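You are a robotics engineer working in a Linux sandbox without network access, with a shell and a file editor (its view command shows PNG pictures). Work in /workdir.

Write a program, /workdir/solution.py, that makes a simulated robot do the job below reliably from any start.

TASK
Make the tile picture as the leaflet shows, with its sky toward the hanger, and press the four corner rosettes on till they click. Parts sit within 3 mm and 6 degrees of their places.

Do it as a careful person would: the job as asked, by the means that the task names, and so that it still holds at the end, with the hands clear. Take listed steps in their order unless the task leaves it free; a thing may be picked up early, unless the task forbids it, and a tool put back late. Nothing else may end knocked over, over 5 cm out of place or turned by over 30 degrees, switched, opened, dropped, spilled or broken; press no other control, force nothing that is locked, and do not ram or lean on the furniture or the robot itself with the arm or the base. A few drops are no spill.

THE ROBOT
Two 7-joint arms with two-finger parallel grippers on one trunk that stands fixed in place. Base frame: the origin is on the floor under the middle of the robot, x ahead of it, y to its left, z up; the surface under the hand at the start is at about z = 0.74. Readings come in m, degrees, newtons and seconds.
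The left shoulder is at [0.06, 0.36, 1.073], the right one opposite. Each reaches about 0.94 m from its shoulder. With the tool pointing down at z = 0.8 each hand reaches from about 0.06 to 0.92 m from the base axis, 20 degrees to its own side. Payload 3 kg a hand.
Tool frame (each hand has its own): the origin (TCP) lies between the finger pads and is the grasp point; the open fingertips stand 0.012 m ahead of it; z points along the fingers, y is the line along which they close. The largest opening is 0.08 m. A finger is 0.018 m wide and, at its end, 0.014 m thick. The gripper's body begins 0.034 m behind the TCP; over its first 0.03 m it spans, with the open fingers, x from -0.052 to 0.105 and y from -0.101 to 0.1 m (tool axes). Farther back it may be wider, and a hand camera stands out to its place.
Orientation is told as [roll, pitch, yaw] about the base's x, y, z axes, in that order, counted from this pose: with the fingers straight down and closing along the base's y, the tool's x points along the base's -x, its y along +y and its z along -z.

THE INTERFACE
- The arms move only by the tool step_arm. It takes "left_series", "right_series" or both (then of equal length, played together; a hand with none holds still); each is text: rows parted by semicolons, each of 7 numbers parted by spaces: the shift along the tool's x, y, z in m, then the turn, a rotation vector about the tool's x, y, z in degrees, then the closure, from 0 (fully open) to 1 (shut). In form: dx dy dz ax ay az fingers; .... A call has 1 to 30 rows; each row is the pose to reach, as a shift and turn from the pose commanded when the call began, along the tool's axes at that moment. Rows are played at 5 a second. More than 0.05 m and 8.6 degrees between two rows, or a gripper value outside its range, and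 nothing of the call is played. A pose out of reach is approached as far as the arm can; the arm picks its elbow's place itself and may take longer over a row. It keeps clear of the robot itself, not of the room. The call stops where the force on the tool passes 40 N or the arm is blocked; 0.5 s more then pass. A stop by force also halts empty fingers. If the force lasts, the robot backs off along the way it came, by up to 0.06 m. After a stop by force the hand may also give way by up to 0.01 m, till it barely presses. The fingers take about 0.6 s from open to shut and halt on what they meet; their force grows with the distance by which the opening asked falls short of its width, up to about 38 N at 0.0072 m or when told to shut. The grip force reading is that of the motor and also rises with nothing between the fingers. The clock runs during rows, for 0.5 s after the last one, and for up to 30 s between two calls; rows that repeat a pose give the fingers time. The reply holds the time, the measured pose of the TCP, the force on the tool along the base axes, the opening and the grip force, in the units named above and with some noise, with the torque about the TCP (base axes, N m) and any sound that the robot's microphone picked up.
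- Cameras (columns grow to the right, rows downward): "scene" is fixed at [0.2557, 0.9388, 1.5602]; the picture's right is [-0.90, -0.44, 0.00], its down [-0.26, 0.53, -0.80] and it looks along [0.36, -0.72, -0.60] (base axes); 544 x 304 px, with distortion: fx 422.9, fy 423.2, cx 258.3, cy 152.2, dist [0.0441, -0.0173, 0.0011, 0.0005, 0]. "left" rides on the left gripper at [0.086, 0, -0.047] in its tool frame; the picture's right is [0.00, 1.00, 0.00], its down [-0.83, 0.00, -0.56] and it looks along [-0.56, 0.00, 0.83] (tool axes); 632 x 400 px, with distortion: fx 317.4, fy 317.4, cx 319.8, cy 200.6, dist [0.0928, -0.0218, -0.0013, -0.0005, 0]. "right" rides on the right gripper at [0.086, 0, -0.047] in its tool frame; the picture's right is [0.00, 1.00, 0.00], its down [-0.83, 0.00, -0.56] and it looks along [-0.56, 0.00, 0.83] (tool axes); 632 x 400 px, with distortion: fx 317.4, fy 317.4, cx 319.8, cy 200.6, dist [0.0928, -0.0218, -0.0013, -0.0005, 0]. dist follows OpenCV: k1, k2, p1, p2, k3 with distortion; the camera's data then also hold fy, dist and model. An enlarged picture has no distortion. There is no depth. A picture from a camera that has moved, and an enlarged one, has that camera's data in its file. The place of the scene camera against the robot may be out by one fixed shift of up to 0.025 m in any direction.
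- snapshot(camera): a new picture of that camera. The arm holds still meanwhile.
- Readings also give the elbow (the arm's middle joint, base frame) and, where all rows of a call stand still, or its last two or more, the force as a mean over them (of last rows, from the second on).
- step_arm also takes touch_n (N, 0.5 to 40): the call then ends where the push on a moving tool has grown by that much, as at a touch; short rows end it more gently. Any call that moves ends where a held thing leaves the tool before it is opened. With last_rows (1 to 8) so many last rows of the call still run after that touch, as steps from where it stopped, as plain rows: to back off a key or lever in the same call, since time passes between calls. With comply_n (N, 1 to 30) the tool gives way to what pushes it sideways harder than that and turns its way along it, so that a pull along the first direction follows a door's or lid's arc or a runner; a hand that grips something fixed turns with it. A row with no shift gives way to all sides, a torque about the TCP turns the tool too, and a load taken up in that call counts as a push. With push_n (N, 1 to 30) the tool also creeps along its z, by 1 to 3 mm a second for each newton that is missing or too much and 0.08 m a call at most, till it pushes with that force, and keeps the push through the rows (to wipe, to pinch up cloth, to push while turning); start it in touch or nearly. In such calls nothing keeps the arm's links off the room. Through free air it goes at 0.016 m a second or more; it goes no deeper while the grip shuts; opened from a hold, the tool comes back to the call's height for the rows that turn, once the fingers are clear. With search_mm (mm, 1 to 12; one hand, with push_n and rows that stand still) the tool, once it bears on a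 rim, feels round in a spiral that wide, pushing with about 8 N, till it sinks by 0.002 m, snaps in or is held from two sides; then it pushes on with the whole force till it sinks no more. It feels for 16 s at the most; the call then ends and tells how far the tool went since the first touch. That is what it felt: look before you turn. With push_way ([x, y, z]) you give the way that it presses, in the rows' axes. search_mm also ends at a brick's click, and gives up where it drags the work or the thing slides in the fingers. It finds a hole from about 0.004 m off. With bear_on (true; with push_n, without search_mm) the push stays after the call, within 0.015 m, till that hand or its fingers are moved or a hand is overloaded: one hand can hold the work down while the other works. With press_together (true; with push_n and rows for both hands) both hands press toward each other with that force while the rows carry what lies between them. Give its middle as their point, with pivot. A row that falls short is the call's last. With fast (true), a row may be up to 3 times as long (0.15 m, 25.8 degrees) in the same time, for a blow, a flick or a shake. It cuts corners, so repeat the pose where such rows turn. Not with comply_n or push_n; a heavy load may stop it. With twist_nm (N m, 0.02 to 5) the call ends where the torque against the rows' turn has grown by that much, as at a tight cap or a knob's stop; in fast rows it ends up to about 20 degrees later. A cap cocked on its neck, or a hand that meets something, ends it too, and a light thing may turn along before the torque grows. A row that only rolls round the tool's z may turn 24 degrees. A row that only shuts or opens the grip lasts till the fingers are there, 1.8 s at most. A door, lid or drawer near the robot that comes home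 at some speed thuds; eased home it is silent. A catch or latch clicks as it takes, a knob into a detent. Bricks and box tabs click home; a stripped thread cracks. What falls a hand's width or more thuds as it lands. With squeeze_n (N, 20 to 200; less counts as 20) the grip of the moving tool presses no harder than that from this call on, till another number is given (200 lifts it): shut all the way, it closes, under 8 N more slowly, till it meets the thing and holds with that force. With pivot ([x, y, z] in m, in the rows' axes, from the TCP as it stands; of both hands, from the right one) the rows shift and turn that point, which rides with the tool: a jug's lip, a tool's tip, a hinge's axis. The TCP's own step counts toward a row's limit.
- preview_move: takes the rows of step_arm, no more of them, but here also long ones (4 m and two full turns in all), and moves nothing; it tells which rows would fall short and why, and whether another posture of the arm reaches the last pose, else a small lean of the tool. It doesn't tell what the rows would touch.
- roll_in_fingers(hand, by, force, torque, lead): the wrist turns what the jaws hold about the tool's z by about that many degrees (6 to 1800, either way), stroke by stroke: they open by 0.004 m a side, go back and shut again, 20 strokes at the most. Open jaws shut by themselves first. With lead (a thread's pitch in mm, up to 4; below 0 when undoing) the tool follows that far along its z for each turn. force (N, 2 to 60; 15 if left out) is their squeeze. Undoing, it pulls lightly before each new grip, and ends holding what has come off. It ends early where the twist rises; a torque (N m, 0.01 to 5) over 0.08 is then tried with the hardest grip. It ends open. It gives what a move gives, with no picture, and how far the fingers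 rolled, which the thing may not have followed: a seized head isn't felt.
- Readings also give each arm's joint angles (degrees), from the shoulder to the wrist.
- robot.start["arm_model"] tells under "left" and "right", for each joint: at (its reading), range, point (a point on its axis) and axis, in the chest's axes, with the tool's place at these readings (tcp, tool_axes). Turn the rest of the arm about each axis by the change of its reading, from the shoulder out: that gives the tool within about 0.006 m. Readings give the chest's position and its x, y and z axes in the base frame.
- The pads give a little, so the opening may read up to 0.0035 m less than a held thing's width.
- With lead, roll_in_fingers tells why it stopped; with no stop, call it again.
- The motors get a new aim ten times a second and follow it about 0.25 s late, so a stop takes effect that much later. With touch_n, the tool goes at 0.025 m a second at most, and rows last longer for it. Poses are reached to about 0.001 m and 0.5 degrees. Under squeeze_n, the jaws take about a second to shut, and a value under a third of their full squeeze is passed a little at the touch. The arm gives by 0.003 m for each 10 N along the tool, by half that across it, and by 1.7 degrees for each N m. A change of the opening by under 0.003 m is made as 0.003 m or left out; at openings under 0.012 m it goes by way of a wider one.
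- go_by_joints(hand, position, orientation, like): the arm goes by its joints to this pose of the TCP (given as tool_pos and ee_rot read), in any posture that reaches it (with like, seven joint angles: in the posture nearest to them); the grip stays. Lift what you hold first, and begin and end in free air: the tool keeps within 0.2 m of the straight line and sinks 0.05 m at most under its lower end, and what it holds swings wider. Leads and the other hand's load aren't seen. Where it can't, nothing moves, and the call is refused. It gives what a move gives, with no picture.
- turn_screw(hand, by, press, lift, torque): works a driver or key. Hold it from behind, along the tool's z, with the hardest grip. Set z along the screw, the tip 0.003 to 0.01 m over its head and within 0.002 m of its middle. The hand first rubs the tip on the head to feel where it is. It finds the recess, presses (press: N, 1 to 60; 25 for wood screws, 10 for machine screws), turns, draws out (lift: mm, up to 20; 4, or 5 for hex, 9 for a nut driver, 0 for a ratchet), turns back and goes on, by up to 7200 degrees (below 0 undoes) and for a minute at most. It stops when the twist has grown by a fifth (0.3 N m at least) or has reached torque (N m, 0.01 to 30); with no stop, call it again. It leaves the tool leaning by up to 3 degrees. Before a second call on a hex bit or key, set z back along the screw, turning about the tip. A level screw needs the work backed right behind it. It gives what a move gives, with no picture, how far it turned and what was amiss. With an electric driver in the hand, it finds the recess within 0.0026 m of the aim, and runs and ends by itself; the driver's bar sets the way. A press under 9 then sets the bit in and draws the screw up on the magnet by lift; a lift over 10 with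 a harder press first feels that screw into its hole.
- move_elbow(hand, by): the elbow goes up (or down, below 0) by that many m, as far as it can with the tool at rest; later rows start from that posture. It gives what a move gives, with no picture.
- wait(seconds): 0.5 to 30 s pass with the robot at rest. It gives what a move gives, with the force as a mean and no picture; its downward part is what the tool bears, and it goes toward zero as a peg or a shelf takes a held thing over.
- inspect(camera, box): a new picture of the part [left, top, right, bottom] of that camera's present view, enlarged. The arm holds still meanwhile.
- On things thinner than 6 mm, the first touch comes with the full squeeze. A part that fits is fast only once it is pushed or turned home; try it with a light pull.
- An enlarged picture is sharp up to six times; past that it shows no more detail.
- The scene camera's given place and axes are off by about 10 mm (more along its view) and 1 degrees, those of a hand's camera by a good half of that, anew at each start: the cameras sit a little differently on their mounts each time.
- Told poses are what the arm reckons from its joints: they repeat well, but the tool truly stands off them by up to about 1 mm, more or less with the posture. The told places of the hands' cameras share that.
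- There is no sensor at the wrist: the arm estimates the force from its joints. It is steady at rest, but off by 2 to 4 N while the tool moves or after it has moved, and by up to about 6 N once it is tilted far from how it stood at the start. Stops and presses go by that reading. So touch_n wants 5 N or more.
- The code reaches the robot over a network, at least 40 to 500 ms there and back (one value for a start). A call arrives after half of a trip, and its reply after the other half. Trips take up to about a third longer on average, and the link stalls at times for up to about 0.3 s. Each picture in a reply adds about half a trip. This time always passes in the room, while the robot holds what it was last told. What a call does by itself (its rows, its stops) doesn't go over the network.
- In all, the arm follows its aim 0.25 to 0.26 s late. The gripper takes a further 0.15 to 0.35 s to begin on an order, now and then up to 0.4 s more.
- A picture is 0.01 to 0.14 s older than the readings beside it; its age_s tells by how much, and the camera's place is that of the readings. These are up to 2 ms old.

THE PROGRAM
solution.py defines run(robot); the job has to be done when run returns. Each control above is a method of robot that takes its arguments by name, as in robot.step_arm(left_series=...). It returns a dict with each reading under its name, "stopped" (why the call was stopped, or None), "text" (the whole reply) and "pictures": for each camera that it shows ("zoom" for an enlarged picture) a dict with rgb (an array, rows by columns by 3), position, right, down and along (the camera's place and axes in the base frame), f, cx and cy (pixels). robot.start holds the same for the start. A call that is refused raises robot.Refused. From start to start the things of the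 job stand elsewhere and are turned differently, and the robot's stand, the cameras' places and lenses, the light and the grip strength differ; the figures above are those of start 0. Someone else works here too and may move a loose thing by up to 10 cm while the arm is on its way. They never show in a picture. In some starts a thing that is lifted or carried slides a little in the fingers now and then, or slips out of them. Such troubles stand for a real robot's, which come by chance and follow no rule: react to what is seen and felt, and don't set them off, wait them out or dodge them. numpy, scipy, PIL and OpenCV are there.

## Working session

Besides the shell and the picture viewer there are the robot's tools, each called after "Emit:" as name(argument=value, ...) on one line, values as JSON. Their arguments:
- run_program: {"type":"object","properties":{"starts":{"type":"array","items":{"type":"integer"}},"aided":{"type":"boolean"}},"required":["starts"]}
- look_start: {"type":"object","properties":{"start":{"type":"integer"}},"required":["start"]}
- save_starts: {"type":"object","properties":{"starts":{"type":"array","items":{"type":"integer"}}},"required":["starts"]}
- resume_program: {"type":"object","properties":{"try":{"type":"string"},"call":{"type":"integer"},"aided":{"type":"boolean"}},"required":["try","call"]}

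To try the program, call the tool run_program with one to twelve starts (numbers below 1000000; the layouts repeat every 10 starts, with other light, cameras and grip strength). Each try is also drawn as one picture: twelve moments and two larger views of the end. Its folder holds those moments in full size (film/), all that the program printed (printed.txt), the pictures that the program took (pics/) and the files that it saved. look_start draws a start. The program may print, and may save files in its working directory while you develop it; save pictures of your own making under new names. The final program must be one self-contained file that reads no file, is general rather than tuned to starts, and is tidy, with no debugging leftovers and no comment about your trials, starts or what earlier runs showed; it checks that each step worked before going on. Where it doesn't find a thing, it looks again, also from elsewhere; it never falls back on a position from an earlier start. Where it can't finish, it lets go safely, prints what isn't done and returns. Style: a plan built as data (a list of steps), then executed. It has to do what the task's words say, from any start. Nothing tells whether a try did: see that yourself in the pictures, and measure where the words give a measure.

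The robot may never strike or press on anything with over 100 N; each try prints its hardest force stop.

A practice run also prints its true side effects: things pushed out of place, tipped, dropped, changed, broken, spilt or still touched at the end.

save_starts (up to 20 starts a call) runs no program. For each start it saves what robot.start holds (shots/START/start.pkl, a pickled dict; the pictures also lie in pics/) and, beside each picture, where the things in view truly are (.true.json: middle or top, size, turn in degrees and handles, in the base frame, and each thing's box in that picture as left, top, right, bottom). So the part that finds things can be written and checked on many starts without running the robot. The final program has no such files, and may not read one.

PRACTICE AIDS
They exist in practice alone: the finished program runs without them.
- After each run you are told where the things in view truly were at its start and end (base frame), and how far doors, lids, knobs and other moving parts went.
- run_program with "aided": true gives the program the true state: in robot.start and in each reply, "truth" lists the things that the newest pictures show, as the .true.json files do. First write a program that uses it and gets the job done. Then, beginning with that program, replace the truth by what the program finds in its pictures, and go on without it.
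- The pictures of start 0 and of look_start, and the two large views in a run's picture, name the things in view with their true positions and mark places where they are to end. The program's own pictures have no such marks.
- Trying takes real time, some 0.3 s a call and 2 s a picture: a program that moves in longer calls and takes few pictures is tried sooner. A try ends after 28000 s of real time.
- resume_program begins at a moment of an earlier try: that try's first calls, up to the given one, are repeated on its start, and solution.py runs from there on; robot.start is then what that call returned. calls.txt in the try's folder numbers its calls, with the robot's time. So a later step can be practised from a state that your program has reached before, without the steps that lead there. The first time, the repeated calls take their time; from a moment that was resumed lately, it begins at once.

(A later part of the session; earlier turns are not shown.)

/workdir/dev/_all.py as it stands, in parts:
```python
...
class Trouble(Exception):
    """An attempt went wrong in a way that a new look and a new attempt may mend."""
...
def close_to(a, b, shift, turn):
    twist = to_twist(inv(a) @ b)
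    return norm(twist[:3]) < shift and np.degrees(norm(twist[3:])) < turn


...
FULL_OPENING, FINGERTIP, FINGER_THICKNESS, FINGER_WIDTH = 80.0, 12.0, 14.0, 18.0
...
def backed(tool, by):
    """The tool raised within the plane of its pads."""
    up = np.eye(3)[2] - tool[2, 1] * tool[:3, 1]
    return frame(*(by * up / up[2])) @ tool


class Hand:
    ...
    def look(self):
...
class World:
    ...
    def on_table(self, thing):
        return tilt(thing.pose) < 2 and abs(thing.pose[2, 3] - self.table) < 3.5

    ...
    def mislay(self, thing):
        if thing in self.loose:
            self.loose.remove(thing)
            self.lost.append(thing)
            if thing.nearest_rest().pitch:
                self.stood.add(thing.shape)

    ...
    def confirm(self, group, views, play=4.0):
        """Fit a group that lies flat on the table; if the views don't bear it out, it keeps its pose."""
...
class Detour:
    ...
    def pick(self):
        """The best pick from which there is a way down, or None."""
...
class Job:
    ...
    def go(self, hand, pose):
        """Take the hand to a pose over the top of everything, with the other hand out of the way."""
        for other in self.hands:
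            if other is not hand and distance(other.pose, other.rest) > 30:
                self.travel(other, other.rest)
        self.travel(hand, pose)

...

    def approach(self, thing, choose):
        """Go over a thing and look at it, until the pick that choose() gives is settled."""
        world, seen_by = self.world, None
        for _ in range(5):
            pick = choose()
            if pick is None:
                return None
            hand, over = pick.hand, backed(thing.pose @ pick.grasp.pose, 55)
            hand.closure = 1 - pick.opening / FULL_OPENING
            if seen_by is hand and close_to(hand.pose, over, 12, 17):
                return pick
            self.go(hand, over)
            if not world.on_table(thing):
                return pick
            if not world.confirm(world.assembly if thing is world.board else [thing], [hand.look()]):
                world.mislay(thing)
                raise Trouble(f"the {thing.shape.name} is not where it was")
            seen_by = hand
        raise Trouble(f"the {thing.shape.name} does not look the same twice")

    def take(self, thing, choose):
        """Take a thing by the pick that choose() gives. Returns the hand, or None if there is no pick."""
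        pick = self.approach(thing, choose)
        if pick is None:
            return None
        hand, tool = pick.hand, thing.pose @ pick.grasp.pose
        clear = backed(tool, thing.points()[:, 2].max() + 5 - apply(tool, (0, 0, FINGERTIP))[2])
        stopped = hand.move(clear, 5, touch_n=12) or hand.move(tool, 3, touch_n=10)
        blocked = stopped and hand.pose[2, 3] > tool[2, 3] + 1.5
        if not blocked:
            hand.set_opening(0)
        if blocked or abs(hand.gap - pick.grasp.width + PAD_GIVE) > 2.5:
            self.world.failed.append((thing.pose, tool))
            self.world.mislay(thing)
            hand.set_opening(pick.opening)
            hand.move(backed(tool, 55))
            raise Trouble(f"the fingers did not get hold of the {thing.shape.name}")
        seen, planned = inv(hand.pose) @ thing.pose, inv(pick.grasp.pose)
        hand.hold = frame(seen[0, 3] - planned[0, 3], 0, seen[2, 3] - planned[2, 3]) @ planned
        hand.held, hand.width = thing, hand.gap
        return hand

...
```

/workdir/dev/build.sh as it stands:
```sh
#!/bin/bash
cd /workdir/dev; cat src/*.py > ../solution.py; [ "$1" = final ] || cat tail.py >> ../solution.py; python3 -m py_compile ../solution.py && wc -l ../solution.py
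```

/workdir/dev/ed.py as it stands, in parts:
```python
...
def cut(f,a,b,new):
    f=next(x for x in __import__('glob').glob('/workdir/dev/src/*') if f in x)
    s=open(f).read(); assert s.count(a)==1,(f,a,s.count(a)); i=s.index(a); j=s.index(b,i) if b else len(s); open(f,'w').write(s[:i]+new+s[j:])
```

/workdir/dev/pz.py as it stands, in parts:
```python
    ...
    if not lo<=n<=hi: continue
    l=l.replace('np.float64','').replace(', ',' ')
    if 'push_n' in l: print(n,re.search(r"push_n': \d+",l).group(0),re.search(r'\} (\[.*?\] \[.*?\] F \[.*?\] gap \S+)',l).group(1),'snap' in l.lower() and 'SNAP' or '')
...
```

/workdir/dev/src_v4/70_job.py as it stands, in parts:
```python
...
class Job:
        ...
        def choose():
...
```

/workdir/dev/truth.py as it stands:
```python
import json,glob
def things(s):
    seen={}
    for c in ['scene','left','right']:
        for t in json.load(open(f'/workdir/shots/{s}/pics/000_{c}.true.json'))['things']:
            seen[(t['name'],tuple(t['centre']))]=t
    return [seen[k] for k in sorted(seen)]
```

Emit:
run_program(starts=[1,7,0,8])

```text
start 1: the program ran to its end; ended at 902 s after 413 calls; force stops 0; side effects: none; picture: runs/027_start1/film.png
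truly, at the start (base frame, m): backing board middle [0.753, -0.077, 0.751], turned -22.0 degrees; sun tile middle [0.869, 0.105, 0.745], turned -141.0 degrees; palm tile middle [0.579, 0.097, 0.745], turned -73.0 degrees; cloud tile middle [0.693, 0.149, 0.745], turned 134.0 degrees; boat tile middle [0.718, 0.253, 0.745], turned 157.0 degrees; trunk tile middle [0.782, 0.075, 0.745], turned -4.0 degrees; hut tile middle [0.558, -0.019, 0.745], turned 156.0 degrees; long frame rail middle [0.585, -0.154, 0.749], turned 102.0 degrees; long frame rail middle [0.644, -0.39, 0.749], turned -70.0 degrees; short frame rail middle [0.9, -0.446, 0.749], turned -168.0 degrees; short frame rail middle [0.744, -0.281, 0.749], turned -3.0 degrees; corner rosette middle [0.597, 0.346, 0.756], turned 90.0 degrees; corner rosette middle [0.728, 0.433, 0.756], turned -22.0 degrees; corner rosette middle [0.903, 0.257, 0.756], turned -33.0 degrees; corner rosette middle [0.582, 0.224, 0.756], turned 172.0 degrees
truly, at the end (base frame, m): backing board middle [0.698, -0.105, 0.751], turned -65.0 degrees; sun tile middle [0.689, -0.055, 0.756], turned -65.0 degrees; palm tile middle [0.71, -0.099, 0.756], turned -65.0 degrees; cloud tile middle [0.731, -0.143, 0.756], turned -65.0 degrees; boat tile middle [0.646, -0.075, 0.756], turned -65.0 degrees; trunk tile middle [0.667, -0.119, 0.756], turned -65.0 degrees; hut tile middle [0.687, -0.163, 0.756], turned -64.0 degrees; long frame rail middle [0.636, -0.135, 0.762], turned 115.0 degrees; long frame rail middle [0.74, -0.085, 0.762], turned -64.0 degrees; short frame rail middle [0.723, -0.184, 0.762], turned -155.0 degrees; short frame rail middle [0.653, -0.036, 0.762], turned 25.0 degrees; corner rosette middle [0.599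, -0.06, 0.769], turned -64.0 degrees; corner rosette middle [0.67, -0.21, 0.769], turned -65.0 degrees; corner rosette middle [0.777, -0.16, 0.769], turned 115.0 degrees
Setback: the fingers cannot get at the sun tile.
Setback: the fingers cannot get at the sun tile.
The picture is made and its rosettes are pressed on.
real 1198 s, cpu 151 s left: []

start 7: the program ran to its end; ended at 1316 s after 468 calls; force stops 0; side effects: none; picture: runs/027_start7/film.png
truly, at the start (base frame, m): backing board middle [0.798, -0.111, 0.751], turned 41.0 degrees; sun tile middle [0.614, -0.04, 0.745], turned -9.0 degrees; palm tile middle [0.651, 0.271, 0.745], turned 21.0 degrees; cloud tile middle [0.571, 0.272, 0.745], turned 165.0 degrees; boat tile middle [0.654, 0.105, 0.745], turned -81.0 degrees; trunk tile middle [0.724, 0.444, 0.745], turned -119.0 degrees; hut tile middle [0.803, 0.29, 0.745], turned -24.0 degrees; long frame rail middle [0.611, -0.211, 0.749], turned 75.0 degrees; long frame rail middle [0.634, -0.372, 0.749], turned 47.0 degrees; short frame rail middle [0.834, -0.282, 0.749], turned 168.0 degrees; short frame rail middle [0.863, -0.422, 0.749], turned -154.0 degrees; corner rosette middle [0.681, 0.352, 0.756], turned -64.0 degrees; corner rosette middle [0.782, 0.099, 0.756], turned 32.0 degrees; corner rosette middle [0.8, 0.205, 0.756], turned 151.0 degrees; corner rosette middle [0.903, 0.21, 0.756], turned -136.0 degrees
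truly, at the end (base frame, m): backing board middle [0.699, -0.148, 0.751], turned 13.0 degrees; sun tile middle [0.649, -0.146, 0.756], turned 13.0 degrees; palm tile middle [0.695, -0.135, 0.756], turned 13.0 degrees; cloud tile middle [0.742, -0.124, 0.756], turned 13.0 degrees; boat tile middle [0.659, -0.193, 0.756], turned 13.0 degrees; trunk tile middle [0.706, -0.181, 0.756], turned 13.0 degrees; hut tile middle [0.753, -0.171, 0.756], turned 13.0 degrees; long frame rail middle [0.715, -0.215, 0.762], turned -167.0 degrees; long frame rail middle [0.688, -0.103, 0.762], turned 13.0 degrees; short frame rail middle [0.622, -0.177, 0.762], turned 103.0 degrees; short frame rail middle [0.782, -0.14, 0.762], turned -77.0 degrees; corner rosette middle [0.608, -0.12, 0.769], turned -167.0 degrees; corner rosette middle [0.77, -0.082, 0.769], turned 13.0 degrees; corner rosette middle [0.634, -0.235, 0.769], turned -166.0 degrees; corner rosette middle [0.796, -0.197, 0.769], turned -167.0 degrees
Setback: the long rail is not where it was.
Setback: raked short rail.
Setback: raked short rail.
Setback: raked rosette.
The picture is made and its rosettes are pressed on.
real 1535 s, cpu 193 s left: []

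start 0: the program ran to its end; ended at 1075 s after 433 calls; force stops 0; side effects: none; picture: runs/027_start0/film.png
truly, at the start (base frame, m): backing board middle [0.718, -0.069, 0.751], turned 85.0 degrees; sun tile middle [0.865, 0.121, 0.745], turned -25.0 degrees; palm tile middle [0.702, 0.337, 0.745], turned -150.0 degrees; cloud tile middle [0.848, 0.269, 0.745], turned 88.0 degrees; boat tile middle [0.76, 0.082, 0.745], turned 179.0 degrees; trunk tile middle [0.799, 0.398, 0.745], turned 105.0 degrees; hut tile middle [0.699, 0.196, 0.745], turned -26.0 degrees; long frame rail middle [0.695, -0.288, 0.749], turned 93.0 degrees; long frame rail middle [0.602, -0.39, 0.749], turned -47.0 degrees; short frame rail middle [0.762, -0.315, 0.749], turned 81.0 degrees; short frame rail middle [0.846, -0.319, 0.749], turned -49.0 degrees; corner rosette middle [0.766, 0.249, 0.756], turned -117.0 degrees; corner rosette middle [0.582, -0.012, 0.756], turned -156.0 degrees; corner rosette middle [0.599, 0.275, 0.756], turned 87.0 degrees; corner rosette middle [0.857, -0.106, 0.756], turned -123.0 degrees
truly, at the end (base frame, m): backing board middle [0.691, -0.077, 0.751], turned 97.0 degrees; sun tile middle [0.683, -0.128, 0.756], turned 97.0 degrees; palm tile middle [0.677, -0.08, 0.756], turned 97.0 degrees; cloud tile middle [0.671, -0.032, 0.756], turned 97.0 degrees; boat tile middle [0.731, -0.122, 0.756], turned 97.0 degrees; trunk tile middle [0.725, -0.074, 0.756], turned 97.0 degrees; hut tile middle [0.719, -0.026, 0.756], turned 97.0 degrees; long frame rail middle [0.645, -0.084, 0.762], turned 97.0 degrees; long frame rail middle [0.759, -0.069, 0.762], turned -83.0 degrees; short frame rail middle [0.691, 0.005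, 0.762], turned 7.0 degrees; short frame rail middle [0.712, -0.158, 0.762], turned -173.0 degrees; corner rosette middle [0.633, -0.001, 0.769], turned 96.0 degrees; corner rosette middle [0.654, -0.166, 0.769], turned 7.0 degrees; corner rosette middle [0.75, 0.014, 0.769], turned -172.0 degrees; corner rosette middle [0.771, -0.151, 0.769], turned 97.0 degrees
Setback: raked sun tile.
Setback: raked short rail.
Setback: raked rosette.
Setback: the rosette does not look the same twice.
The picture is made and its rosettes are pressed on.
real 1374 s, cpu 175 s left: []

start 8: the program ran to its end; ended at 1180 s after 484 calls; force stops 0; side effects: none; picture: runs/027_start8/film.png
truly, at the start (base frame, m): backing board middle [0.705, 0.056, 0.751], turned 55.0 degrees; sun tile middle [0.545, 0.239, 0.745], turned -94.0 degrees; palm tile middle [0.893, 0.338, 0.745], turned -117.0 degrees; cloud tile middle [0.735, 0.239, 0.745], turned 14.0 degrees; boat tile middle [0.667, 0.397, 0.745], turned -106.0 degrees; trunk tile middle [0.619, 0.495, 0.745], turned -136.0 degrees; hut tile middle [0.616, 0.313, 0.745], turned -91.0 degrees; long frame rail middle [0.612, -0.297, 0.749], turned 92.0 degrees; long frame rail middle [0.792, -0.22, 0.749], turned 153.0 degrees; short frame rail middle [0.782, -0.328, 0.749], turned 69.0 degrees; short frame rail middle [0.756, -0.115, 0.749], turned 28.0 degrees; corner rosette middle [0.928, 0.425, 0.756], turned -118.0 degrees; corner rosette middle [0.747, 0.321, 0.756], turned -173.0 degrees; corner rosette middle [0.864, 0.013, 0.756], turned -4.0 degrees; corner rosette middle [0.832, 0.441, 0.756], turned 23.0 degrees
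truly, at the end (base frame, m): backing board middle [0.685, 0.049, 0.751], turned 66.0 degrees; sun tile middle [0.653, 0.01, 0.756], turned 66.0 degrees; palm tile middle [0.673, 0.054, 0.756], turned 66.0 degrees; cloud tile middle [0.692, 0.098, 0.756], turned 66.0 degrees; boat tile middle [0.697, -0.01, 0.756], turned 66.0 degrees; trunk tile middle [0.717, 0.034, 0.756], turned 66.0 degrees; hut tile middle [0.736, 0.078, 0.756], turned 66.0 degrees; long frame rail middle [0.643, 0.069, 0.762], turned 66.0 degrees; long frame rail middle [0.749, 0.022, 0.762], turned -114.0 degrees; short frame rail middle [0.662, -0.03, 0.762], turned 156.0 degrees; short frame rail middle [0.729, 0.12, 0.762], turned -24.0 degrees; corner rosette middle [0.783, 0.097, 0.769], turned 156.0 degrees; corner rosette middle [0.608, -0.007, 0.769], turned 66.0 degrees; corner rosette middle [0.716, -0.055, 0.769], turned -113.0 degrees; corner rosette middle [0.676, 0.145, 0.769], turned 156.0 degrees
Setback: raked palm tile.
Setback: raked long rail.
Setback: raked rosette.
Setback: raked rosette.
Setback: the rosette left the fingers.
Setback: the rosette is set down, and has to be looked at.
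The picture is made and its rosettes are pressed on.
real 1491 s, cpu 213 s left: []
```

```bash
cd /workdir/runs; for d in 027_start*; do echo == $d; grep -E "^> push |^< search|^< take \('board|TROUBLE approach" $d/log.txt | sed 's/np.float64//g; s/\.0,/,/g' | cut -c1-200; done; grep -B22 "same twice" 027_start0/log.txt | grep -v snapshot | sed 's/np.float64//g; s/\.0,/,/g; s/ F \[.*//' | cut -c1-170 | head -24;  grep -B22 "same twice" 026_start44/log.txt | grep -v snapshot | sed 's/np.float64//g; s/\.0,/,/g; s/ F \[.*//' | cut -c1-170 | head -24
```

```text
== 027_start0
< take ('board', 'right', [-82.3, 44.1, 28.5, 0, 15, 0.0], 34.7, 'tool', [678.3, -147.5, 768.8, 0, 14.8, 84.7]) 0.3s
> push ('sun tile', [864.5, 120.8, 741, -0, -0, -25.6], 'left', [870.1, 70.8, 756.4, -0, 39, -165.0], [858.4, 114.3, 756.4, -0, 39, -165.0])
< search [([852.7, 159.1, 741, -0.1, -0, -16.4], 'tilt 0')] 8.6s
> push ('short rail', [847.5, -317.2, 740.1, 0.1, -0.1, -49.0], 'right', [878.5, -308.9, 759.8, 0, 27, -165.0], [835, -320.6, 759.8, 0, 27, -165.0])
< search [([818, -331.1, 740.3, 0.2, -0.1, -70.0], 'tilt 0')] 20.7s
> push ('rosette', [856.5, -105.6, 740.8, 0, 0.1, 147.1], 'right', [890, -95.5, 764, 0, 39, -150.0], [851, -118, 764, 0, 39, -150.0])
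< search [([822.2, -124.2, 739.8, -0, 0, 55.6], 'tilt 0')] 21.4s
== 027_start1
< take ('board', 'right', [-63.5, -57.6, 28.5, 0, 15, 90.0], 44.4, 'tool', [668.2, -116.9, 767.5, -0.1, 14.9, 67.6]) 0.3s
> push ('sun tile', [869.3, 105.3, 739, -0, 0.1, -141.4], 'left', [839.1, 63.8, 755.7, 0, -27, -0.0], [839.1, 108.8, 755.7, 0, -27, -0.0])
< search [([880.9, 118.5, 739.7, 0.1, -0.2, -153.9], 'tilt 0')] 8.8s
> push ('sun tile', [880.9, 118.5, 739.7, 0.1, -0.2, -153.9], 'left', [849.3, 71.7, 755.2, 0, 39, 180.0], [849.3, 116.7, 755.2, 0, 39, 180.0])
< search [([883.5, 138, 739.8, 0.1, -0.1, -156.7], 'tilt 0')] 10.7s
== 027_start7
< search [([552.6, -221.6, 739.2, 0, -0, 74.9], 'tilt 0')] 29.3s
< take ('board', 'right', [-81.8, 44.1, 27.2, 0, 15, 0.0], 34.8, 'tool', [713.3, -138.7, 766.7, -0, 15, 40.9]) 0.4s
> push ('short rail', [832.9, -283.8, 738.5, 0.1, 0.2, 168.0], 'right', [873.9, -251.3, 756.9, -0, 39, 120.0], [835, -273.8, 756.9, -0, 39, 120.0])
< search [([820.3, -302.3, 738.9, 0.3, 0, 152.6], 'tilt 0')] 13.4s
> push ('short rail', [862.5, -423.5, 739.3, 0.2, 0.1, -153.8], 'right', [903.1, -434.3, 759, -0, -27, -15.0], [859.7, -422.7, 759, -0, -27, -15.0])
< search [([842.1, -403.8, 739.1, 0.4, 0.1, -132.7], 'tilt 0')] 12.6s
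> push ('rosette', [903.1, 208.6, 739.1, -0, -0, 134.3], 'left', [928.5, 201.8, 772.1, 0, 39, 165.0], [885.1, 213.4, 772.1, 0, 39, 165.0])
< search [([863.2, 217.5, 740.7, 0, -0, 46.8], 'tilt 0')] 17.2s
== 027_start8
< take ('board', 'right', [-81.4, 44.1, 29, 0, 15, 0.0], 35, 'tool', [631.3, 8, 767.4, -0.1, 15, 55.5]) 0.3s
> push ('palm tile', [893.3, 338, 740.4, -0, -0.1, -116.3], 'left', [920.5, 308.6, 755.7, 0, 39, 165.0], [877.1, 320.3, 755.7, 0, 39, 165.0])
< search [([856.5, 349, 739.8, 0.1, -0.1, -118.9], 'tilt 0')] 8.6s
> push ('long rail', [790.7, -221.7, 737.7, -0.1, 0.2, 153.4], 'right', [857.6, -221.7, 757.4, 0, 27, 180.0], [812.6, -221.7, 757.4, 0, 27, 180.0])
< search [([778.6, -231.5, 738.1, 0.2, -0, 140.6], 'tilt 0')] 22.9s
> push ('rosette', [928, 425.5, 739.4, -0, 0, 68.7], 'left', [932.6, 390.3, 757.8, -0, 39, -150.0], [910.1, 429.3, 757.8, -0, 39, -150.0])
< search [([917.5, 461, 740, -0, 0, 34.2], 'tilt 0')] 15.3s
> push ('rosette', [864.6, 13.2, 738.9, -0, -0, 169.6], 'right', [874.4, -19, 767, -0, 39, -150.0], [851.9, 20, 767, -0, 39, -150.0])
< search [([844.7, 48.2, 739.2, -0, -0.1, 3.0], 'tilt 0')] 17.4s
< search [([842.5, 50.8, 749, -75.1, -0, 1.8], 'tilt 75')] 15.0s
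< search [([797, 156.3, 749.2, -0.3, 74.9, 89.4], 'tilt 75')] 14.8s
< confirm board True [0.83, 0.66] [702.6, -77.2, 740.8, -0.1, -0, 97.1]
< sits ('top right rosette', True, 0.72, [-0.15, -0.69, 0.0], 0.1, 0.0) 0.0s
> advance ======== bottom left rosette
> move_part ('rosette', [822.2, -124.2, 739.8, -0, 0, 55.6])
> take rosette
   #358 908.3 l 20  [643, 333.2, 985.7] [0, 3.8, -66.2]
   #359 911.3 l 11  [619.6, 530.3, 1029.5] [-0.2, 0, 0.2]
   #360 915.4 r 17  [821.2, -124.2, 825.1] [-0.1, -6.2, 25.6]
< confirm rosette True [0.85, 0.85] [821.9, -123.9, 740.1, -0.1, 0, 145.8]
   #362 919.7 r 7  [821.1, -124.2, 825.0] [0, -6.2, 49.6]
< confirm rosette True [0.83, 0.85] [821.8, -123.8, 740, -0.1, -0.1, 147.1]
   #364 923.8 r 6  [821, -123.8, 825.2] [-0.1, -6.2, 27.3]
< confirm rosette True [0.83, 0.85] [821.9, -123.8, 740, -0.1, 0, 146.2]
   #366 928.1 r 7  [821.4, -123.7, 825.3] [0.1, -6.1, 49.8]
< confirm rosette True [0.84, 0.85] [821.8, -124.1, 740, -0, -0.1, 147.4]
   #368 931.9 r 6  [821.2, -124.4, 825.1] [0.3, -6.1, 27.6]
< confirm rosette True [0.82, 0.86] [822.1, -123.8, 740.1, -0.1, -0, 146.4]
!! TROUBLE take the rosette does not look the same twice
< measure_hold (True, [-0.62, -0.19, -0.3, -0.1, -0.01, -0.46], 0.68) 0.1s
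   #320 715.5 r 3  [739.2, -20.5, 788.8] [-0.3, 26.9, 119.6]
   #321 718.7 r 13 {'touch_n': 8} [738.6, -20.4, 768.3] [-0.3, 26.9, 119.6]
   #322 720.1 r 3  [738.7, -20.4, 768.4] [-0.3, 26.9, 119.3]
   #323 721.4 r 4  [738.3, -20, 813.3] [-0.3, 26.9, 119.3]
> take rosette
   #324 724.8 r 12  [740.3, -23.1, 826.6] [-0.1, 0, 59.8]
< confirm rosette True [0.82, 0.83] [740.5, -22.8, 738.9, -0.1, 0, 148.1]
   #326 727.5 r 7  [740.3, -22.9, 826.1] [-0.1, -0.1, 88.3]
< confirm rosette True [0.8, 0.81] [740.3, -22.9, 738.9, -0, 0, 149.0]
   #328 730.0 r 7  [740.4, -22.7, 826.2] [0.1, -0.3, 59.1]
< confirm rosette True [0.79, 0.83] [740.3, -23, 739, 0, -0, -122.9]
   #330 732.6 r 7  [740.7, -23.2, 826.3] [-0.1, -0.1, 87.1]
< confirm rosette True [0.8, 0.82] [740.4, -23, 739, -0, 0, -120.7]
   #332 735.3 r 7  [740.6, -22.8, 826.3] [0, -0.3, 59.6]
< confirm rosette True [0.82, 0.83] [740.1, -23.2, 739, 0, -0, -31.7]
!! TROUBLE take the rosette does not look the same twice
```

```bash
cd /workdir/dev; export OMP_NUM_THREADS=1 OPENBLAS_NUM_THREADS=1; python3 - <<'EOF'
from ed import *
cut('70','    def approach(self','    def take(self','''    def approach(self, thing, choose):
        """Go over a thing and look at it, until the pick that choose() gives is settled."""
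        world, looks = self.world, Counter()
        while pick := choose():
            hand, over = pick.hand, backed(thing.pose @ pick.grasp.pose, 55)
            hand.closure = 1 - pick.opening / FULL_OPENING
            if looks[hand] and close_to(hand.pose, over, 12, 17):
                break
            self.go(hand, over)
            if looks[hand] == 2 or not world.on_table(thing):
                break
            if not world.confirm(world.assembly if thing is world.board else [thing], [hand.look()]):
                world.mislay(thing)
                raise Trouble(f"the {thing.shape.name} is not where it was")
            looks[hand] += 1
        return pick

''')
EOF
python3 --version; awk 'length>110{print FILENAME": "FNR": "length}' src/*.py; cat src/30_vision.py
```

```text
Python 3.13.15
# ---------------------------------------------------------------- seeing

CONTRAST = np.array([[0.8, -0.8, 0.0], [0.0, 0.6, -0.6], [0.3, 0.4, 0.2]], np.float32)
HUE_TOLERANCE = np.array([0.17, 0.26, 0.55], np.float32)


def hue(rgb):
    r, g, b = np.moveaxis(np.log(np.asarray(rgb, np.float32) + 12), -1, 0)
    return np.stack([r - g, g - b, (r + g + b) / 3], -1) / HUE_TOLERANCE


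def camera_pose(picture):
    axes = np.column_stack([picture["right"], picture["down"], picture["along"]])
    pose = frame(*(1000 * np.asarray(picture["position"])))
    pose[:3, :3] = Rotation.from_matrix(axes).as_matrix()
    return pose


class View:
    """A picture, the pose of its camera, and the things that rode on the hand when it was taken."""

    def __init__(self, picture, pose, riders=()):
        self.rgb, self.pose, self.riders = np.asarray(picture["rgb"]), pose, list(riders)
        self.focal = np.array([picture["f"], picture.get("fy", picture["f"])], np.float32)
        self.centre = np.array([picture["cx"], picture["cy"]], np.float32)
        self.dist = np.array(picture.get("dist", np.zeros(5)), np.float32)
        self.size = np.array(self.rgb.shape[1::-1])

    @cached_property
    def contrast(self):
        return cv2.GaussianBlur(self.rgb.astype(np.float32) @ CONTRAST.T, (0, 0), 0.8)

    @cached_property
    def likeness(self):
        """For each known colour, how well each pixel matches it; the table sets the white balance."""
        hues = hue(cv2.GaussianBlur(self.rgb.astype(np.float32), (0, 0), 0.8))
        table = hue(COLOURS["table"])
        near = norm(hues - table, axis=2) < 2.2
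        if near.any():
            hues += table - np.median(hues[near], axis=0)
        maps = {name: 1 / (1 + 0.25 * ((hues - hue(rgb)) ** 2).sum(axis=2)) ** 2
                for name, rgb in COLOURS.items()}
        maps["gold"] = np.maximum(maps["gold"], 0.8 * maps["olive"])    # where it mirrors the table
        return np.stack(list(maps.values()))

    def pixels(self, local):
        depth = np.maximum(local[..., 2], 1e-3)
        x, y = local[..., 0] / depth, local[..., 1] / depth
        k1, k2, p1, p2, k3 = self.dist
        r = np.minimum(x * x + y * y, 2.5)
        gain = 1 + r * (k1 + r * (k2 + r * k3))
        bent = [x * gain + 2 * p1 * x * y + p2 * (r + 2 * x * x),
                y * gain + 2 * p2 * x * y + p1 * (r + 2 * y * y)]
        return np.stack(bent, -1) * self.focal + self.centre

    def project(self, points):
        return self.pixels(apply(inv(self.pose), points))

    def inside(self, pixels, border=3):
        return ((pixels >= border) & (pixels < self.size - 1 - border)).all(axis=-1)

    def brightness(self, points):
        pixels = self.project(points)[None].astype(np.float32)
        return 1 + cv2.remap(self.contrast, pixels, None, cv2.INTER_LINEAR)[0, :, 2]

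    def on_plane(self, pixels, z):
        (fx, fy), (cx, cy) = self.focal, self.centre
        matrix = np.array([[fx, 0, cx], [0, fy, cy], [0, 0, 1]], float)
        flat = cv2.undistortPoints(np.asarray(pixels, float)[:, None], matrix, self.dist)[:, 0]
        rays = np.c_[flat, np.ones(len(flat))] @ self.pose[:3, :3].T
        eye = self.pose[:3, 3]
        return eye + rays * ((z - eye[2]) / np.minimum(rays[:, 2], -0.05))[:, None]

    def hidden(self, points, thing, margin):
        """Which points the thing, grown by margin, hides from the camera."""
        local = inv(thing.pose)
        eye = apply(local, self.pose[:3, 3])
        rays = apply(local, points) - eye
        hidden = np.zeros(len(rays), bool)
        passes = norm(np.cross(rays, eye), axis=1) / norm(rays, axis=1)
        near = np.flatnonzero(passes < norm(thing.shape.corners, axis=1).max() + 2)
        for planes in thing.shape.planes if len(near) else ():
            rate = rays[near] @ planes[:, :3].T
            meet = (margin - planes[:, 3] - planes[:, :3] @ eye) / np.where(rate == 0, 1e-9, rate)
            enter = np.where(rate < 0, meet, 0).max(axis=1)
            hidden[near] |= enter < np.minimum(np.where(rate >= 0, meet, 1).min(axis=1), 1)
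        return hidden

    def visible(self, points, thing, others):
        shows = self.inside(self.project(points))
        for other in [thing] + [t for t in list(others) + self.riders if t is not thing]:
            if shows.any():
                shows[shows] = ~self.hidden(points[shows], other, -0.4 if other is thing else 0.6)
        return shows

    def shows(self, thing):
        """Whether the thing lies within the picture, and not behind the fingers."""
        points = thing.points()
        return (self.inside(self.project(points)).mean() > 0.9
                and np.any([self.hidden(points, t, 0) for t in self.riders], axis=0).mean() < 0.5)

    def outline(self, thing, grow):
        """A mask of the pixels that the thing covers."""
        mask = np.zeros(self.rgb.shape[:2], np.uint8)
        for solid in thing.shape.solids:
            pixels = np.clip(self.project(apply(thing.pose, solid)), -4000, 4000)
            cv2.fillConvexPoly(mask, cv2.convexHull(pixels.round().astype(np.int32)), 1)
        return cv2.dilate(mask, np.ones((2 * grow + 1,) * 2, np.uint8)) > 0


class Edges:
    """The picture's contrast across each visible edge point of a group of things."""

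    STEP = 0.5

    def __init__(self, view, group, others, reach):
        found, weights = [], []
        for thing in group:
            edges = thing.shape.edges_from(apply(inv(thing.pose), view.pose[:3, 3]))
            edges = np.c_[apply(thing.pose, edges[:, :3]), edges[:, 3:] @ thing.pose[:3, :3].T]
            found.append(edges[view.visible(edges[:, :3], thing, {*group, *others})])
            weights.append(np.full(len(found[-1]), 1.0 if thing is group[0] else 0.3))
        points, directions = np.hsplit(np.vstack(found), 2)
        self.weight, self.count = np.concatenate(weights), len(points)
        if not self.count:
            return
        pixels = view.project(points)
        slopes = np.stack([view.project(points + 0.1 * e) - pixels for e in np.eye(3)], 2) / 0.1
        along = np.einsum("nij,nj->ni", slopes, directions)
        self.weight *= np.minimum(norm(along, axis=1) / norm(slopes[:, 0], axis=1), 1)
        along /= np.maximum(norm(along, axis=1), 1e-9)[:, None]
        across = along[:, ::-1] * (-1, 1)
        pull = np.einsum("ni,nij->nj", across, slopes)
        self.jacobian = np.c_[pull, np.cross(points, pull)]
        offsets = np.arange(-reach - 1, reach + 1 + self.STEP / 2, self.STEP)
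        profile = 0
        for aside in (-1.2, 0, 1.2):
            at = (pixels + aside * along)[:, None] + offsets[:, None] * across[:, None]
            profile = profile + cv2.remap(view.contrast, at.astype(np.float32), None,
                                          cv2.INTER_CUBIC, borderMode=cv2.BORDER_REPLICATE) / 3
        self.offsets = offsets[1:-1]
        self.slope = norm(profile[:, 2:] - profile[:, :-2], axis=2)

    def peaks(self, width):
        """Offset and strength of the likeliest edge near each point; strength 0 where none is."""
        left, middle, right = self.slope[:, :-2], self.slope[:, 1:-1], self.slope[:, 2:]
        strength = np.where((middle >= left) & (middle >= right), middle ** 2 / (middle ** 2 + 16), 0)
        near = np.exp(-0.5 * (self.offsets[1:-1] / width) ** 2)
        at = np.arange(self.count), np.argmax(strength * np.sqrt(middle) * near, axis=1)
        bend = np.minimum(left[at] - 2 * middle[at] + right[at], -1e-6)
        part = np.clip(0.5 * (left[at] - right[at]) / bend, -0.5, 0.5)
        return self.offsets[1:-1][at[1]] + self.STEP * part, strength[at]

    def equations(self, width):
        """Robust normal equations for a twist of the group about the base's origin."""
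        if not self.count:
            return np.zeros((6, 6)), np.zeros(6)
        offset, strength = self.peaks(width)
        weight = self.weight * strength / (1 + (2 * offset / width) ** 2)
        weighted = self.jacobian.T * weight
        return weighted @ self.jacobian, weighted @ offset

    def votes(self, twists):
        """How much edge lies under the points after each of these twists."""
        if not self.count:
            return np.zeros(len(twists))
        wide = cv2.blur(self.slope, (13, 1))
        ridge = self.weight[:, None] * np.maximum(self.slope - 0.7 * wide, 0) / (wide + 3)
        ridge = np.pad(cv2.GaussianBlur(ridge, (7, 1), 1.5), ((0, 0), (1, 1)))
        moved = twists.astype(np.float32) @ self.jacobian.T.astype(np.float32)
        column = np.clip((moved - self.offsets[0]) / self.STEP + 1.5, 0, ridge.shape[1] - 1)
        return ridge[np.arange(self.count), column.astype(np.int32)].sum(axis=1)


def edge_support(group, views, others):
    """The share of the visible edge points that have an edge under them, and their number."""
    hits = total = 0.0
    for edges in (Edges(view, group, others, 3) for view in views):
        if edges.count:
            offset, strength = edges.peaks(1.5)
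            hits += (edges.weight * strength / (1 + (offset / 1.2) ** 4)).sum()
            total += edges.weight.sum()
    return hits / max(total, 1.0), total


def pixels_per_mm(thing, views):
    return max(view.focal[0] / norm(view.pose[:3, 3] - thing.pose[:3, 3]) for view in views)


def search_edges(group, views, others, ranges, hold=np.eye(4)):
    """Move the group to the best of a grid of poses; ranges is non-zero along up to three axes.

    The axes are the group's own or, given its pose in a tool as hold, the tool's.
    """
    lead = group[0]
    axes = lead.pose @ inv(hold)
    lever = np.r_[1, 1, 1, [lead.shape.radius] * 3]
    travel = ranges * lever * pixels_per_mm(lead, views)
    counts = np.where(travel > 0.5, np.clip(np.ceil(travel / 1.2), 2, 10), 0).astype(int)
    twists = grid(*[np.arange(-n, n + 1) * r / max(n, 1) for n, r in zip(counts, ranges)])
    reach = int(min(norm(travel) + 4, 60))
    about_origin = twists @ adjoint(axes).T
    votes = sum(Edges(view, group, others, reach).votes(about_origin) for view in views)
    votes = votes * (1 - 0.03 * ((twists / ranges) ** 2).sum(axis=1))
    if votes.max() > 0:
        shift_group(group, axes @ from_twist(twists[np.argmax(votes)]) @ hold)


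def fit_edges(group, views, others, doubt, hold=np.eye(4)):
    """Settle the group on the edges in the views; doubt is its spread about its present pose."""
    axes = expected = group[0].pose @ inv(hold)
    widest = np.clip(1.3 * pixels_per_mm(group[0], views), 2.5, 5)
    for width in (*np.geomspace(widest, 1, 5), 1):
        local = adjoint(axes)
        matrix = np.diag(doubt ** -2.0)
        vector = matrix @ to_twist(inv(axes) @ expected)
        for view in views:
            h, g = Edges(view, group, others, int(2 * width + 1)).equations(width)
            matrix, vector = matrix + local.T @ h @ local, vector + local.T @ g
        axes = axes @ from_twist(np.linalg.solve(matrix, vector))
        shift_group(group, axes @ hold)
    return edge_support(group, views, others)


def group_skin(group):
    """The coloured points of a group in the frame of its first thing, less the covered ones."""
    skin = np.vstack([group[0].shape.skin, group[0].shape.halo(group[0].pose[:3, :3])])
    for thing in group[1:]:
        pose, more = inv(group[0].pose) @ thing.pose, thing.shape.skin[::3]
        local = apply(inv(pose), skin[:, :3])
        under = (abs(local[:, :2]) < abs(thing.shape.corners[:, :2]).max(axis=0)).all(axis=1)
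        more = np.c_[apply(pose, more[:, :3]), more[:, 3:6] @ pose[:3, :3].T, more[:, 6]]
        skin = np.vstack([skin[~under], more])
    return skin.astype(np.float32)


def own_colours(skin):
    return [i for i in np.unique(skin[:, 6]).astype(int) if i < len(COLOURS)]


def colour_maps(skin, view, taken=()):
    """The view's likeness to each colour and, last, to none of the skin's; taken things are blank."""
    likeness = view.likeness.copy()
    for thing in taken:
        likeness[:, view.outline(thing, 1)] = 0
    own = own_colours(skin)
    ground = likeness[[COLOUR_INDEX[c] for c in ("table", "wood") if COLOUR_INDEX[c] not in own]]
    other = likeness[own].max(axis=0)
    other = 1 - other / (other + ground.max(axis=0) + 0.05)
    maps = np.concatenate([likeness, other[None]])
    maps[:, [0, -1]] = maps[:, :, [0, -1]] = 0.3
    return maps


def colour_scores(skin, poses, view, likeness):
    """For each pose, how well the colours of the points that face the camera match the picture."""
    colour = skin[:, 6].astype(int)
    rarity = np.bincount(colour)[colour].astype(np.float32) ** -0.3
    scores = []
    for chunk in np.array_split((inv(view.pose) @ poses).astype(np.float32), len(poses) // 2000 + 1):
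        turn = chunk[:, :3, :3].transpose(0, 2, 1)
        points = skin[:, :3] @ turn + chunk[:, None, :3, 3]
        toward = -chunk[:, :3, 3] / norm(chunk[:, :3, 3], axis=1)[:, None]
        weight = np.maximum(np.einsum("pij,pj->pi", turn, toward) @ skin[:, 3:6].T, 0) ** 2 * rarity
        pixels = np.clip(view.pixels(points) + 0.5, 0, view.size - 1).astype(np.int32)
        match = likeness[colour, pixels[..., 1], pixels[..., 0]]
        scores.append((match * weight).sum(axis=1) / np.maximum(weight.sum(axis=1), 1e-6))
    return np.concatenate(scores)


def climb(pose, middle, score, steps, sizes):
    """The best pose, and its score, that ever smaller random steps about the point middle lead to."""
    random = np.random.default_rng(1)
    for size in sizes:
        twists = random.normal(size=(120, 6)) * size * steps
        twists[0] = 0
        pivot = frame(*apply(pose, middle))
        near = pivot @ from_twist(twists) @ inv(pivot) @ pose
        scores = score(near)
        pose = near[np.argmax(scores)]
    return scores.max(), pose


def colour_candidates(shape, skin, view, likeness, rest, count):
    """Poses at which the skin's colours fit the picture, with the shape lying as in the pose rest."""
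    own = likeness[own_colours(skin)].max(axis=0)
    seeds = cv2.blur(own / (own + likeness[0] + 0.05), (11, 11)) > 0.6
    if not seeds.any():
        return []
    cell = max(4.0, shape.radius / 14)
    places = view.on_plane(np.argwhere(seeds)[::2, ::-1], apply(rest, shape.corners)[:, 2].max())
    places = np.unique((places[:, :2] / cell).round(), axis=0) * cell
    places = places[norm(places - view.pose[:2, 3], axis=1) < 520]
    if not len(places):
        return []
    yaws = range(0, shape.symmetry if tilt(rest) < 1 else 360, 15 if shape.radius < 40 else 10)
    poses = np.tile([frame(yaw=yaw) @ rest for yaw in yaws], (len(places), 1, 1))
    poses[:, :2, 3] += np.repeat(places, len(yaws), axis=0)
    scores = colour_scores(np.random.default_rng(0).permutation(skin)[:130], poses, view, likeness)
    found = []
    while len(found) < count and scores.max() > 0.35:
        pose = poses[np.argmax(scores)]
        scores[norm(poses[:, :2, 3] - pose[:2, 3], axis=1) < 0.7 * shape.radius] = 0
        found.append(climb(pose, shape.middle, lambda near: colour_scores(skin, near, view, likeness),
                           spread(cell, cell, 0, 0, 0, 7), (1, 0.7, 0.4, 0.2)))
    return sorted(found, key=lambda pair: -pair[0])


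def tumble(part, skin, maps, starts):
    """Fit a part by its colours in all six ways, from the best of some poses. Returns the match."""
    def score(poses):
        return np.average([colour_scores(skin, poses, view, maps[view]) for view in maps], axis=0,
                          weights=[pixels_per_mm(part, [view]) for view in maps])

    fit, part.pose = climb(starts[np.argmax(score(np.array(starts)))], part.shape.middle, score,
                           spread(2.5, 2.5, 2.5, 9, 9, 6), (1, 1, 0.7, 0.7, 0.5, 0.4, 0.3, 0.2))
    return fit


def colour_match(group, views):
    """How well the group's colours match, over the views that hold it."""
    skin, pose = group_skin(group), group[0].pose
    seen = [view for view in views if view.inside(view.project(pose[:3, 3]), 10)]
    return np.mean([colour_scores(skin, pose[None], v, colour_maps(skin, v))[0] for v in seen] or [0.0])


def fills_its_length(rail, view):
    """Whether both ends of the rail are as brown as the rest, as those of a shorter one are not."""
    skin = rail.shape.skin[rail.shape.skin[:, 6] == COLOUR_INDEX["brown"]]
    along, maps = skin[:, 0] / skin[:, 0].max(), colour_maps(skin, view)
    *ends, middle = [colour_scores(skin[zone], rail.pose[None], view, maps)[0]
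                     for zone in (along < -0.75, along > 0.75, abs(along) < 0.5)]
    return min(ends) > 0.65 * middle


def holes_amiss(thing, views, others):
    """From 0 to 1: how clearly a rail's underside lacks its holes, or another face shows them."""
    worst = 0.0
    for roll, depth in ((0, RAIL_HEIGHT / 2), (90, RAIL), (180, RAIL_HEIGHT / 2), (270, RAIL)):
        face, amiss = thing.pose @ frame(*thing.shape.middle, roll) @ frame(z=-depth), []
        for view, x in itertools.product(views, thing.shape.holes):
            spot, beside_it = (apply(face, grid(x + np.array(along), (-1.2, 0, 1.2), [-0.3]))
                               for along in ((-2, 0, 2), (-10, -7.5, 7.5, 10)))
            eye = apply(inv(face), view.pose[:3, 3]) - (x, 0, 0)
            if (-eye[2] > 0.3 * norm(eye)
                    and view.visible(np.vstack([spot, beside_it]), thing, others).mean() > 0.6):
                inner, outer = (view.brightness(points) for points in (spot, beside_it))
                hole = np.clip((0.85 - np.quantile(inner, 0.2) / np.median(outer)) / 0.25, 0, 1)
                amiss.append(hole if roll else 1 - hole)
        worst = max(worst, sum(amiss) / (len(amiss) + 0.5))
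    return worst


def look_alikes(shape):
    """The turns of a shape that leave its outline nearly as it was."""
    if shape is ROSETTE:
        return [frame(yaw=yaw) for yaw in range(0, 90, 15)]
    if is_tile(shape):
        return [frame(yaw=yaw) for yaw in range(0, 360, 90)]
    return [frame(), frame(yaw=180)]


def settle(group, views, others, play, doubt, any_turn=True):
    """Fit a group that lies within play of its pose. Returns its edge support and colour match."""
    lead, start, results = group[0], group[0].pose, []
    for turn in look_alikes(lead.shape) if any_turn else [frame()]:
        shift_group(group, start @ turn)
        level = inv(frame(*lead.middle[:2], start[2, 3], yaw=heading(lead.pose))) @ lead.pose
        ranges = spread(play, play, 0, 0, 0, min(8, 80 * play / lead.shape.radius))
        search_edges(group, views, others, ranges, level)
        support, points = fit_edges(group, views, others, doubt, level)
        support *= min(1.0, points / 25)
        results.append((support, colour_match(group, views), lead.pose))
    support, colour, pose = max(results, key=lambda r: r[0] + r[1])
    shift_group(group, pose)
    return support, colour
```

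```bash
cd /workdir/dev; cat stress.py; rm -rf src_v7; cp -r src src_v7; export OMP_NUM_THREADS=1 OPENBLAS_NUM_THREADS=1; timeout 400 python3 mock.py "range(10)" "{}" q; ./build.sh; cat stress.py >> ../solution.py
```

```text
_S['p']=lambda sh: 0.15 if is_tile(sh) else 0.33 if is_rail(sh) else 0.3 if sh is ROSETTE else 0
_S['most']=5
0 OK 9s board 30mm 18 
1 OK 12s board 42mm 20 
2 OK 14s board 92mm 20 
3 OK 16s board 30mm 21 
4 OK 10s board 20mm 20 
5 OK 11s board 64mm 19 
6 OK 15s board 118mm 22 
7 OK 18s board 118mm 23 
8 OK 10s board 20mm 19 
9 OK 17s board 41mm 19 
2375 ../solution.py
```

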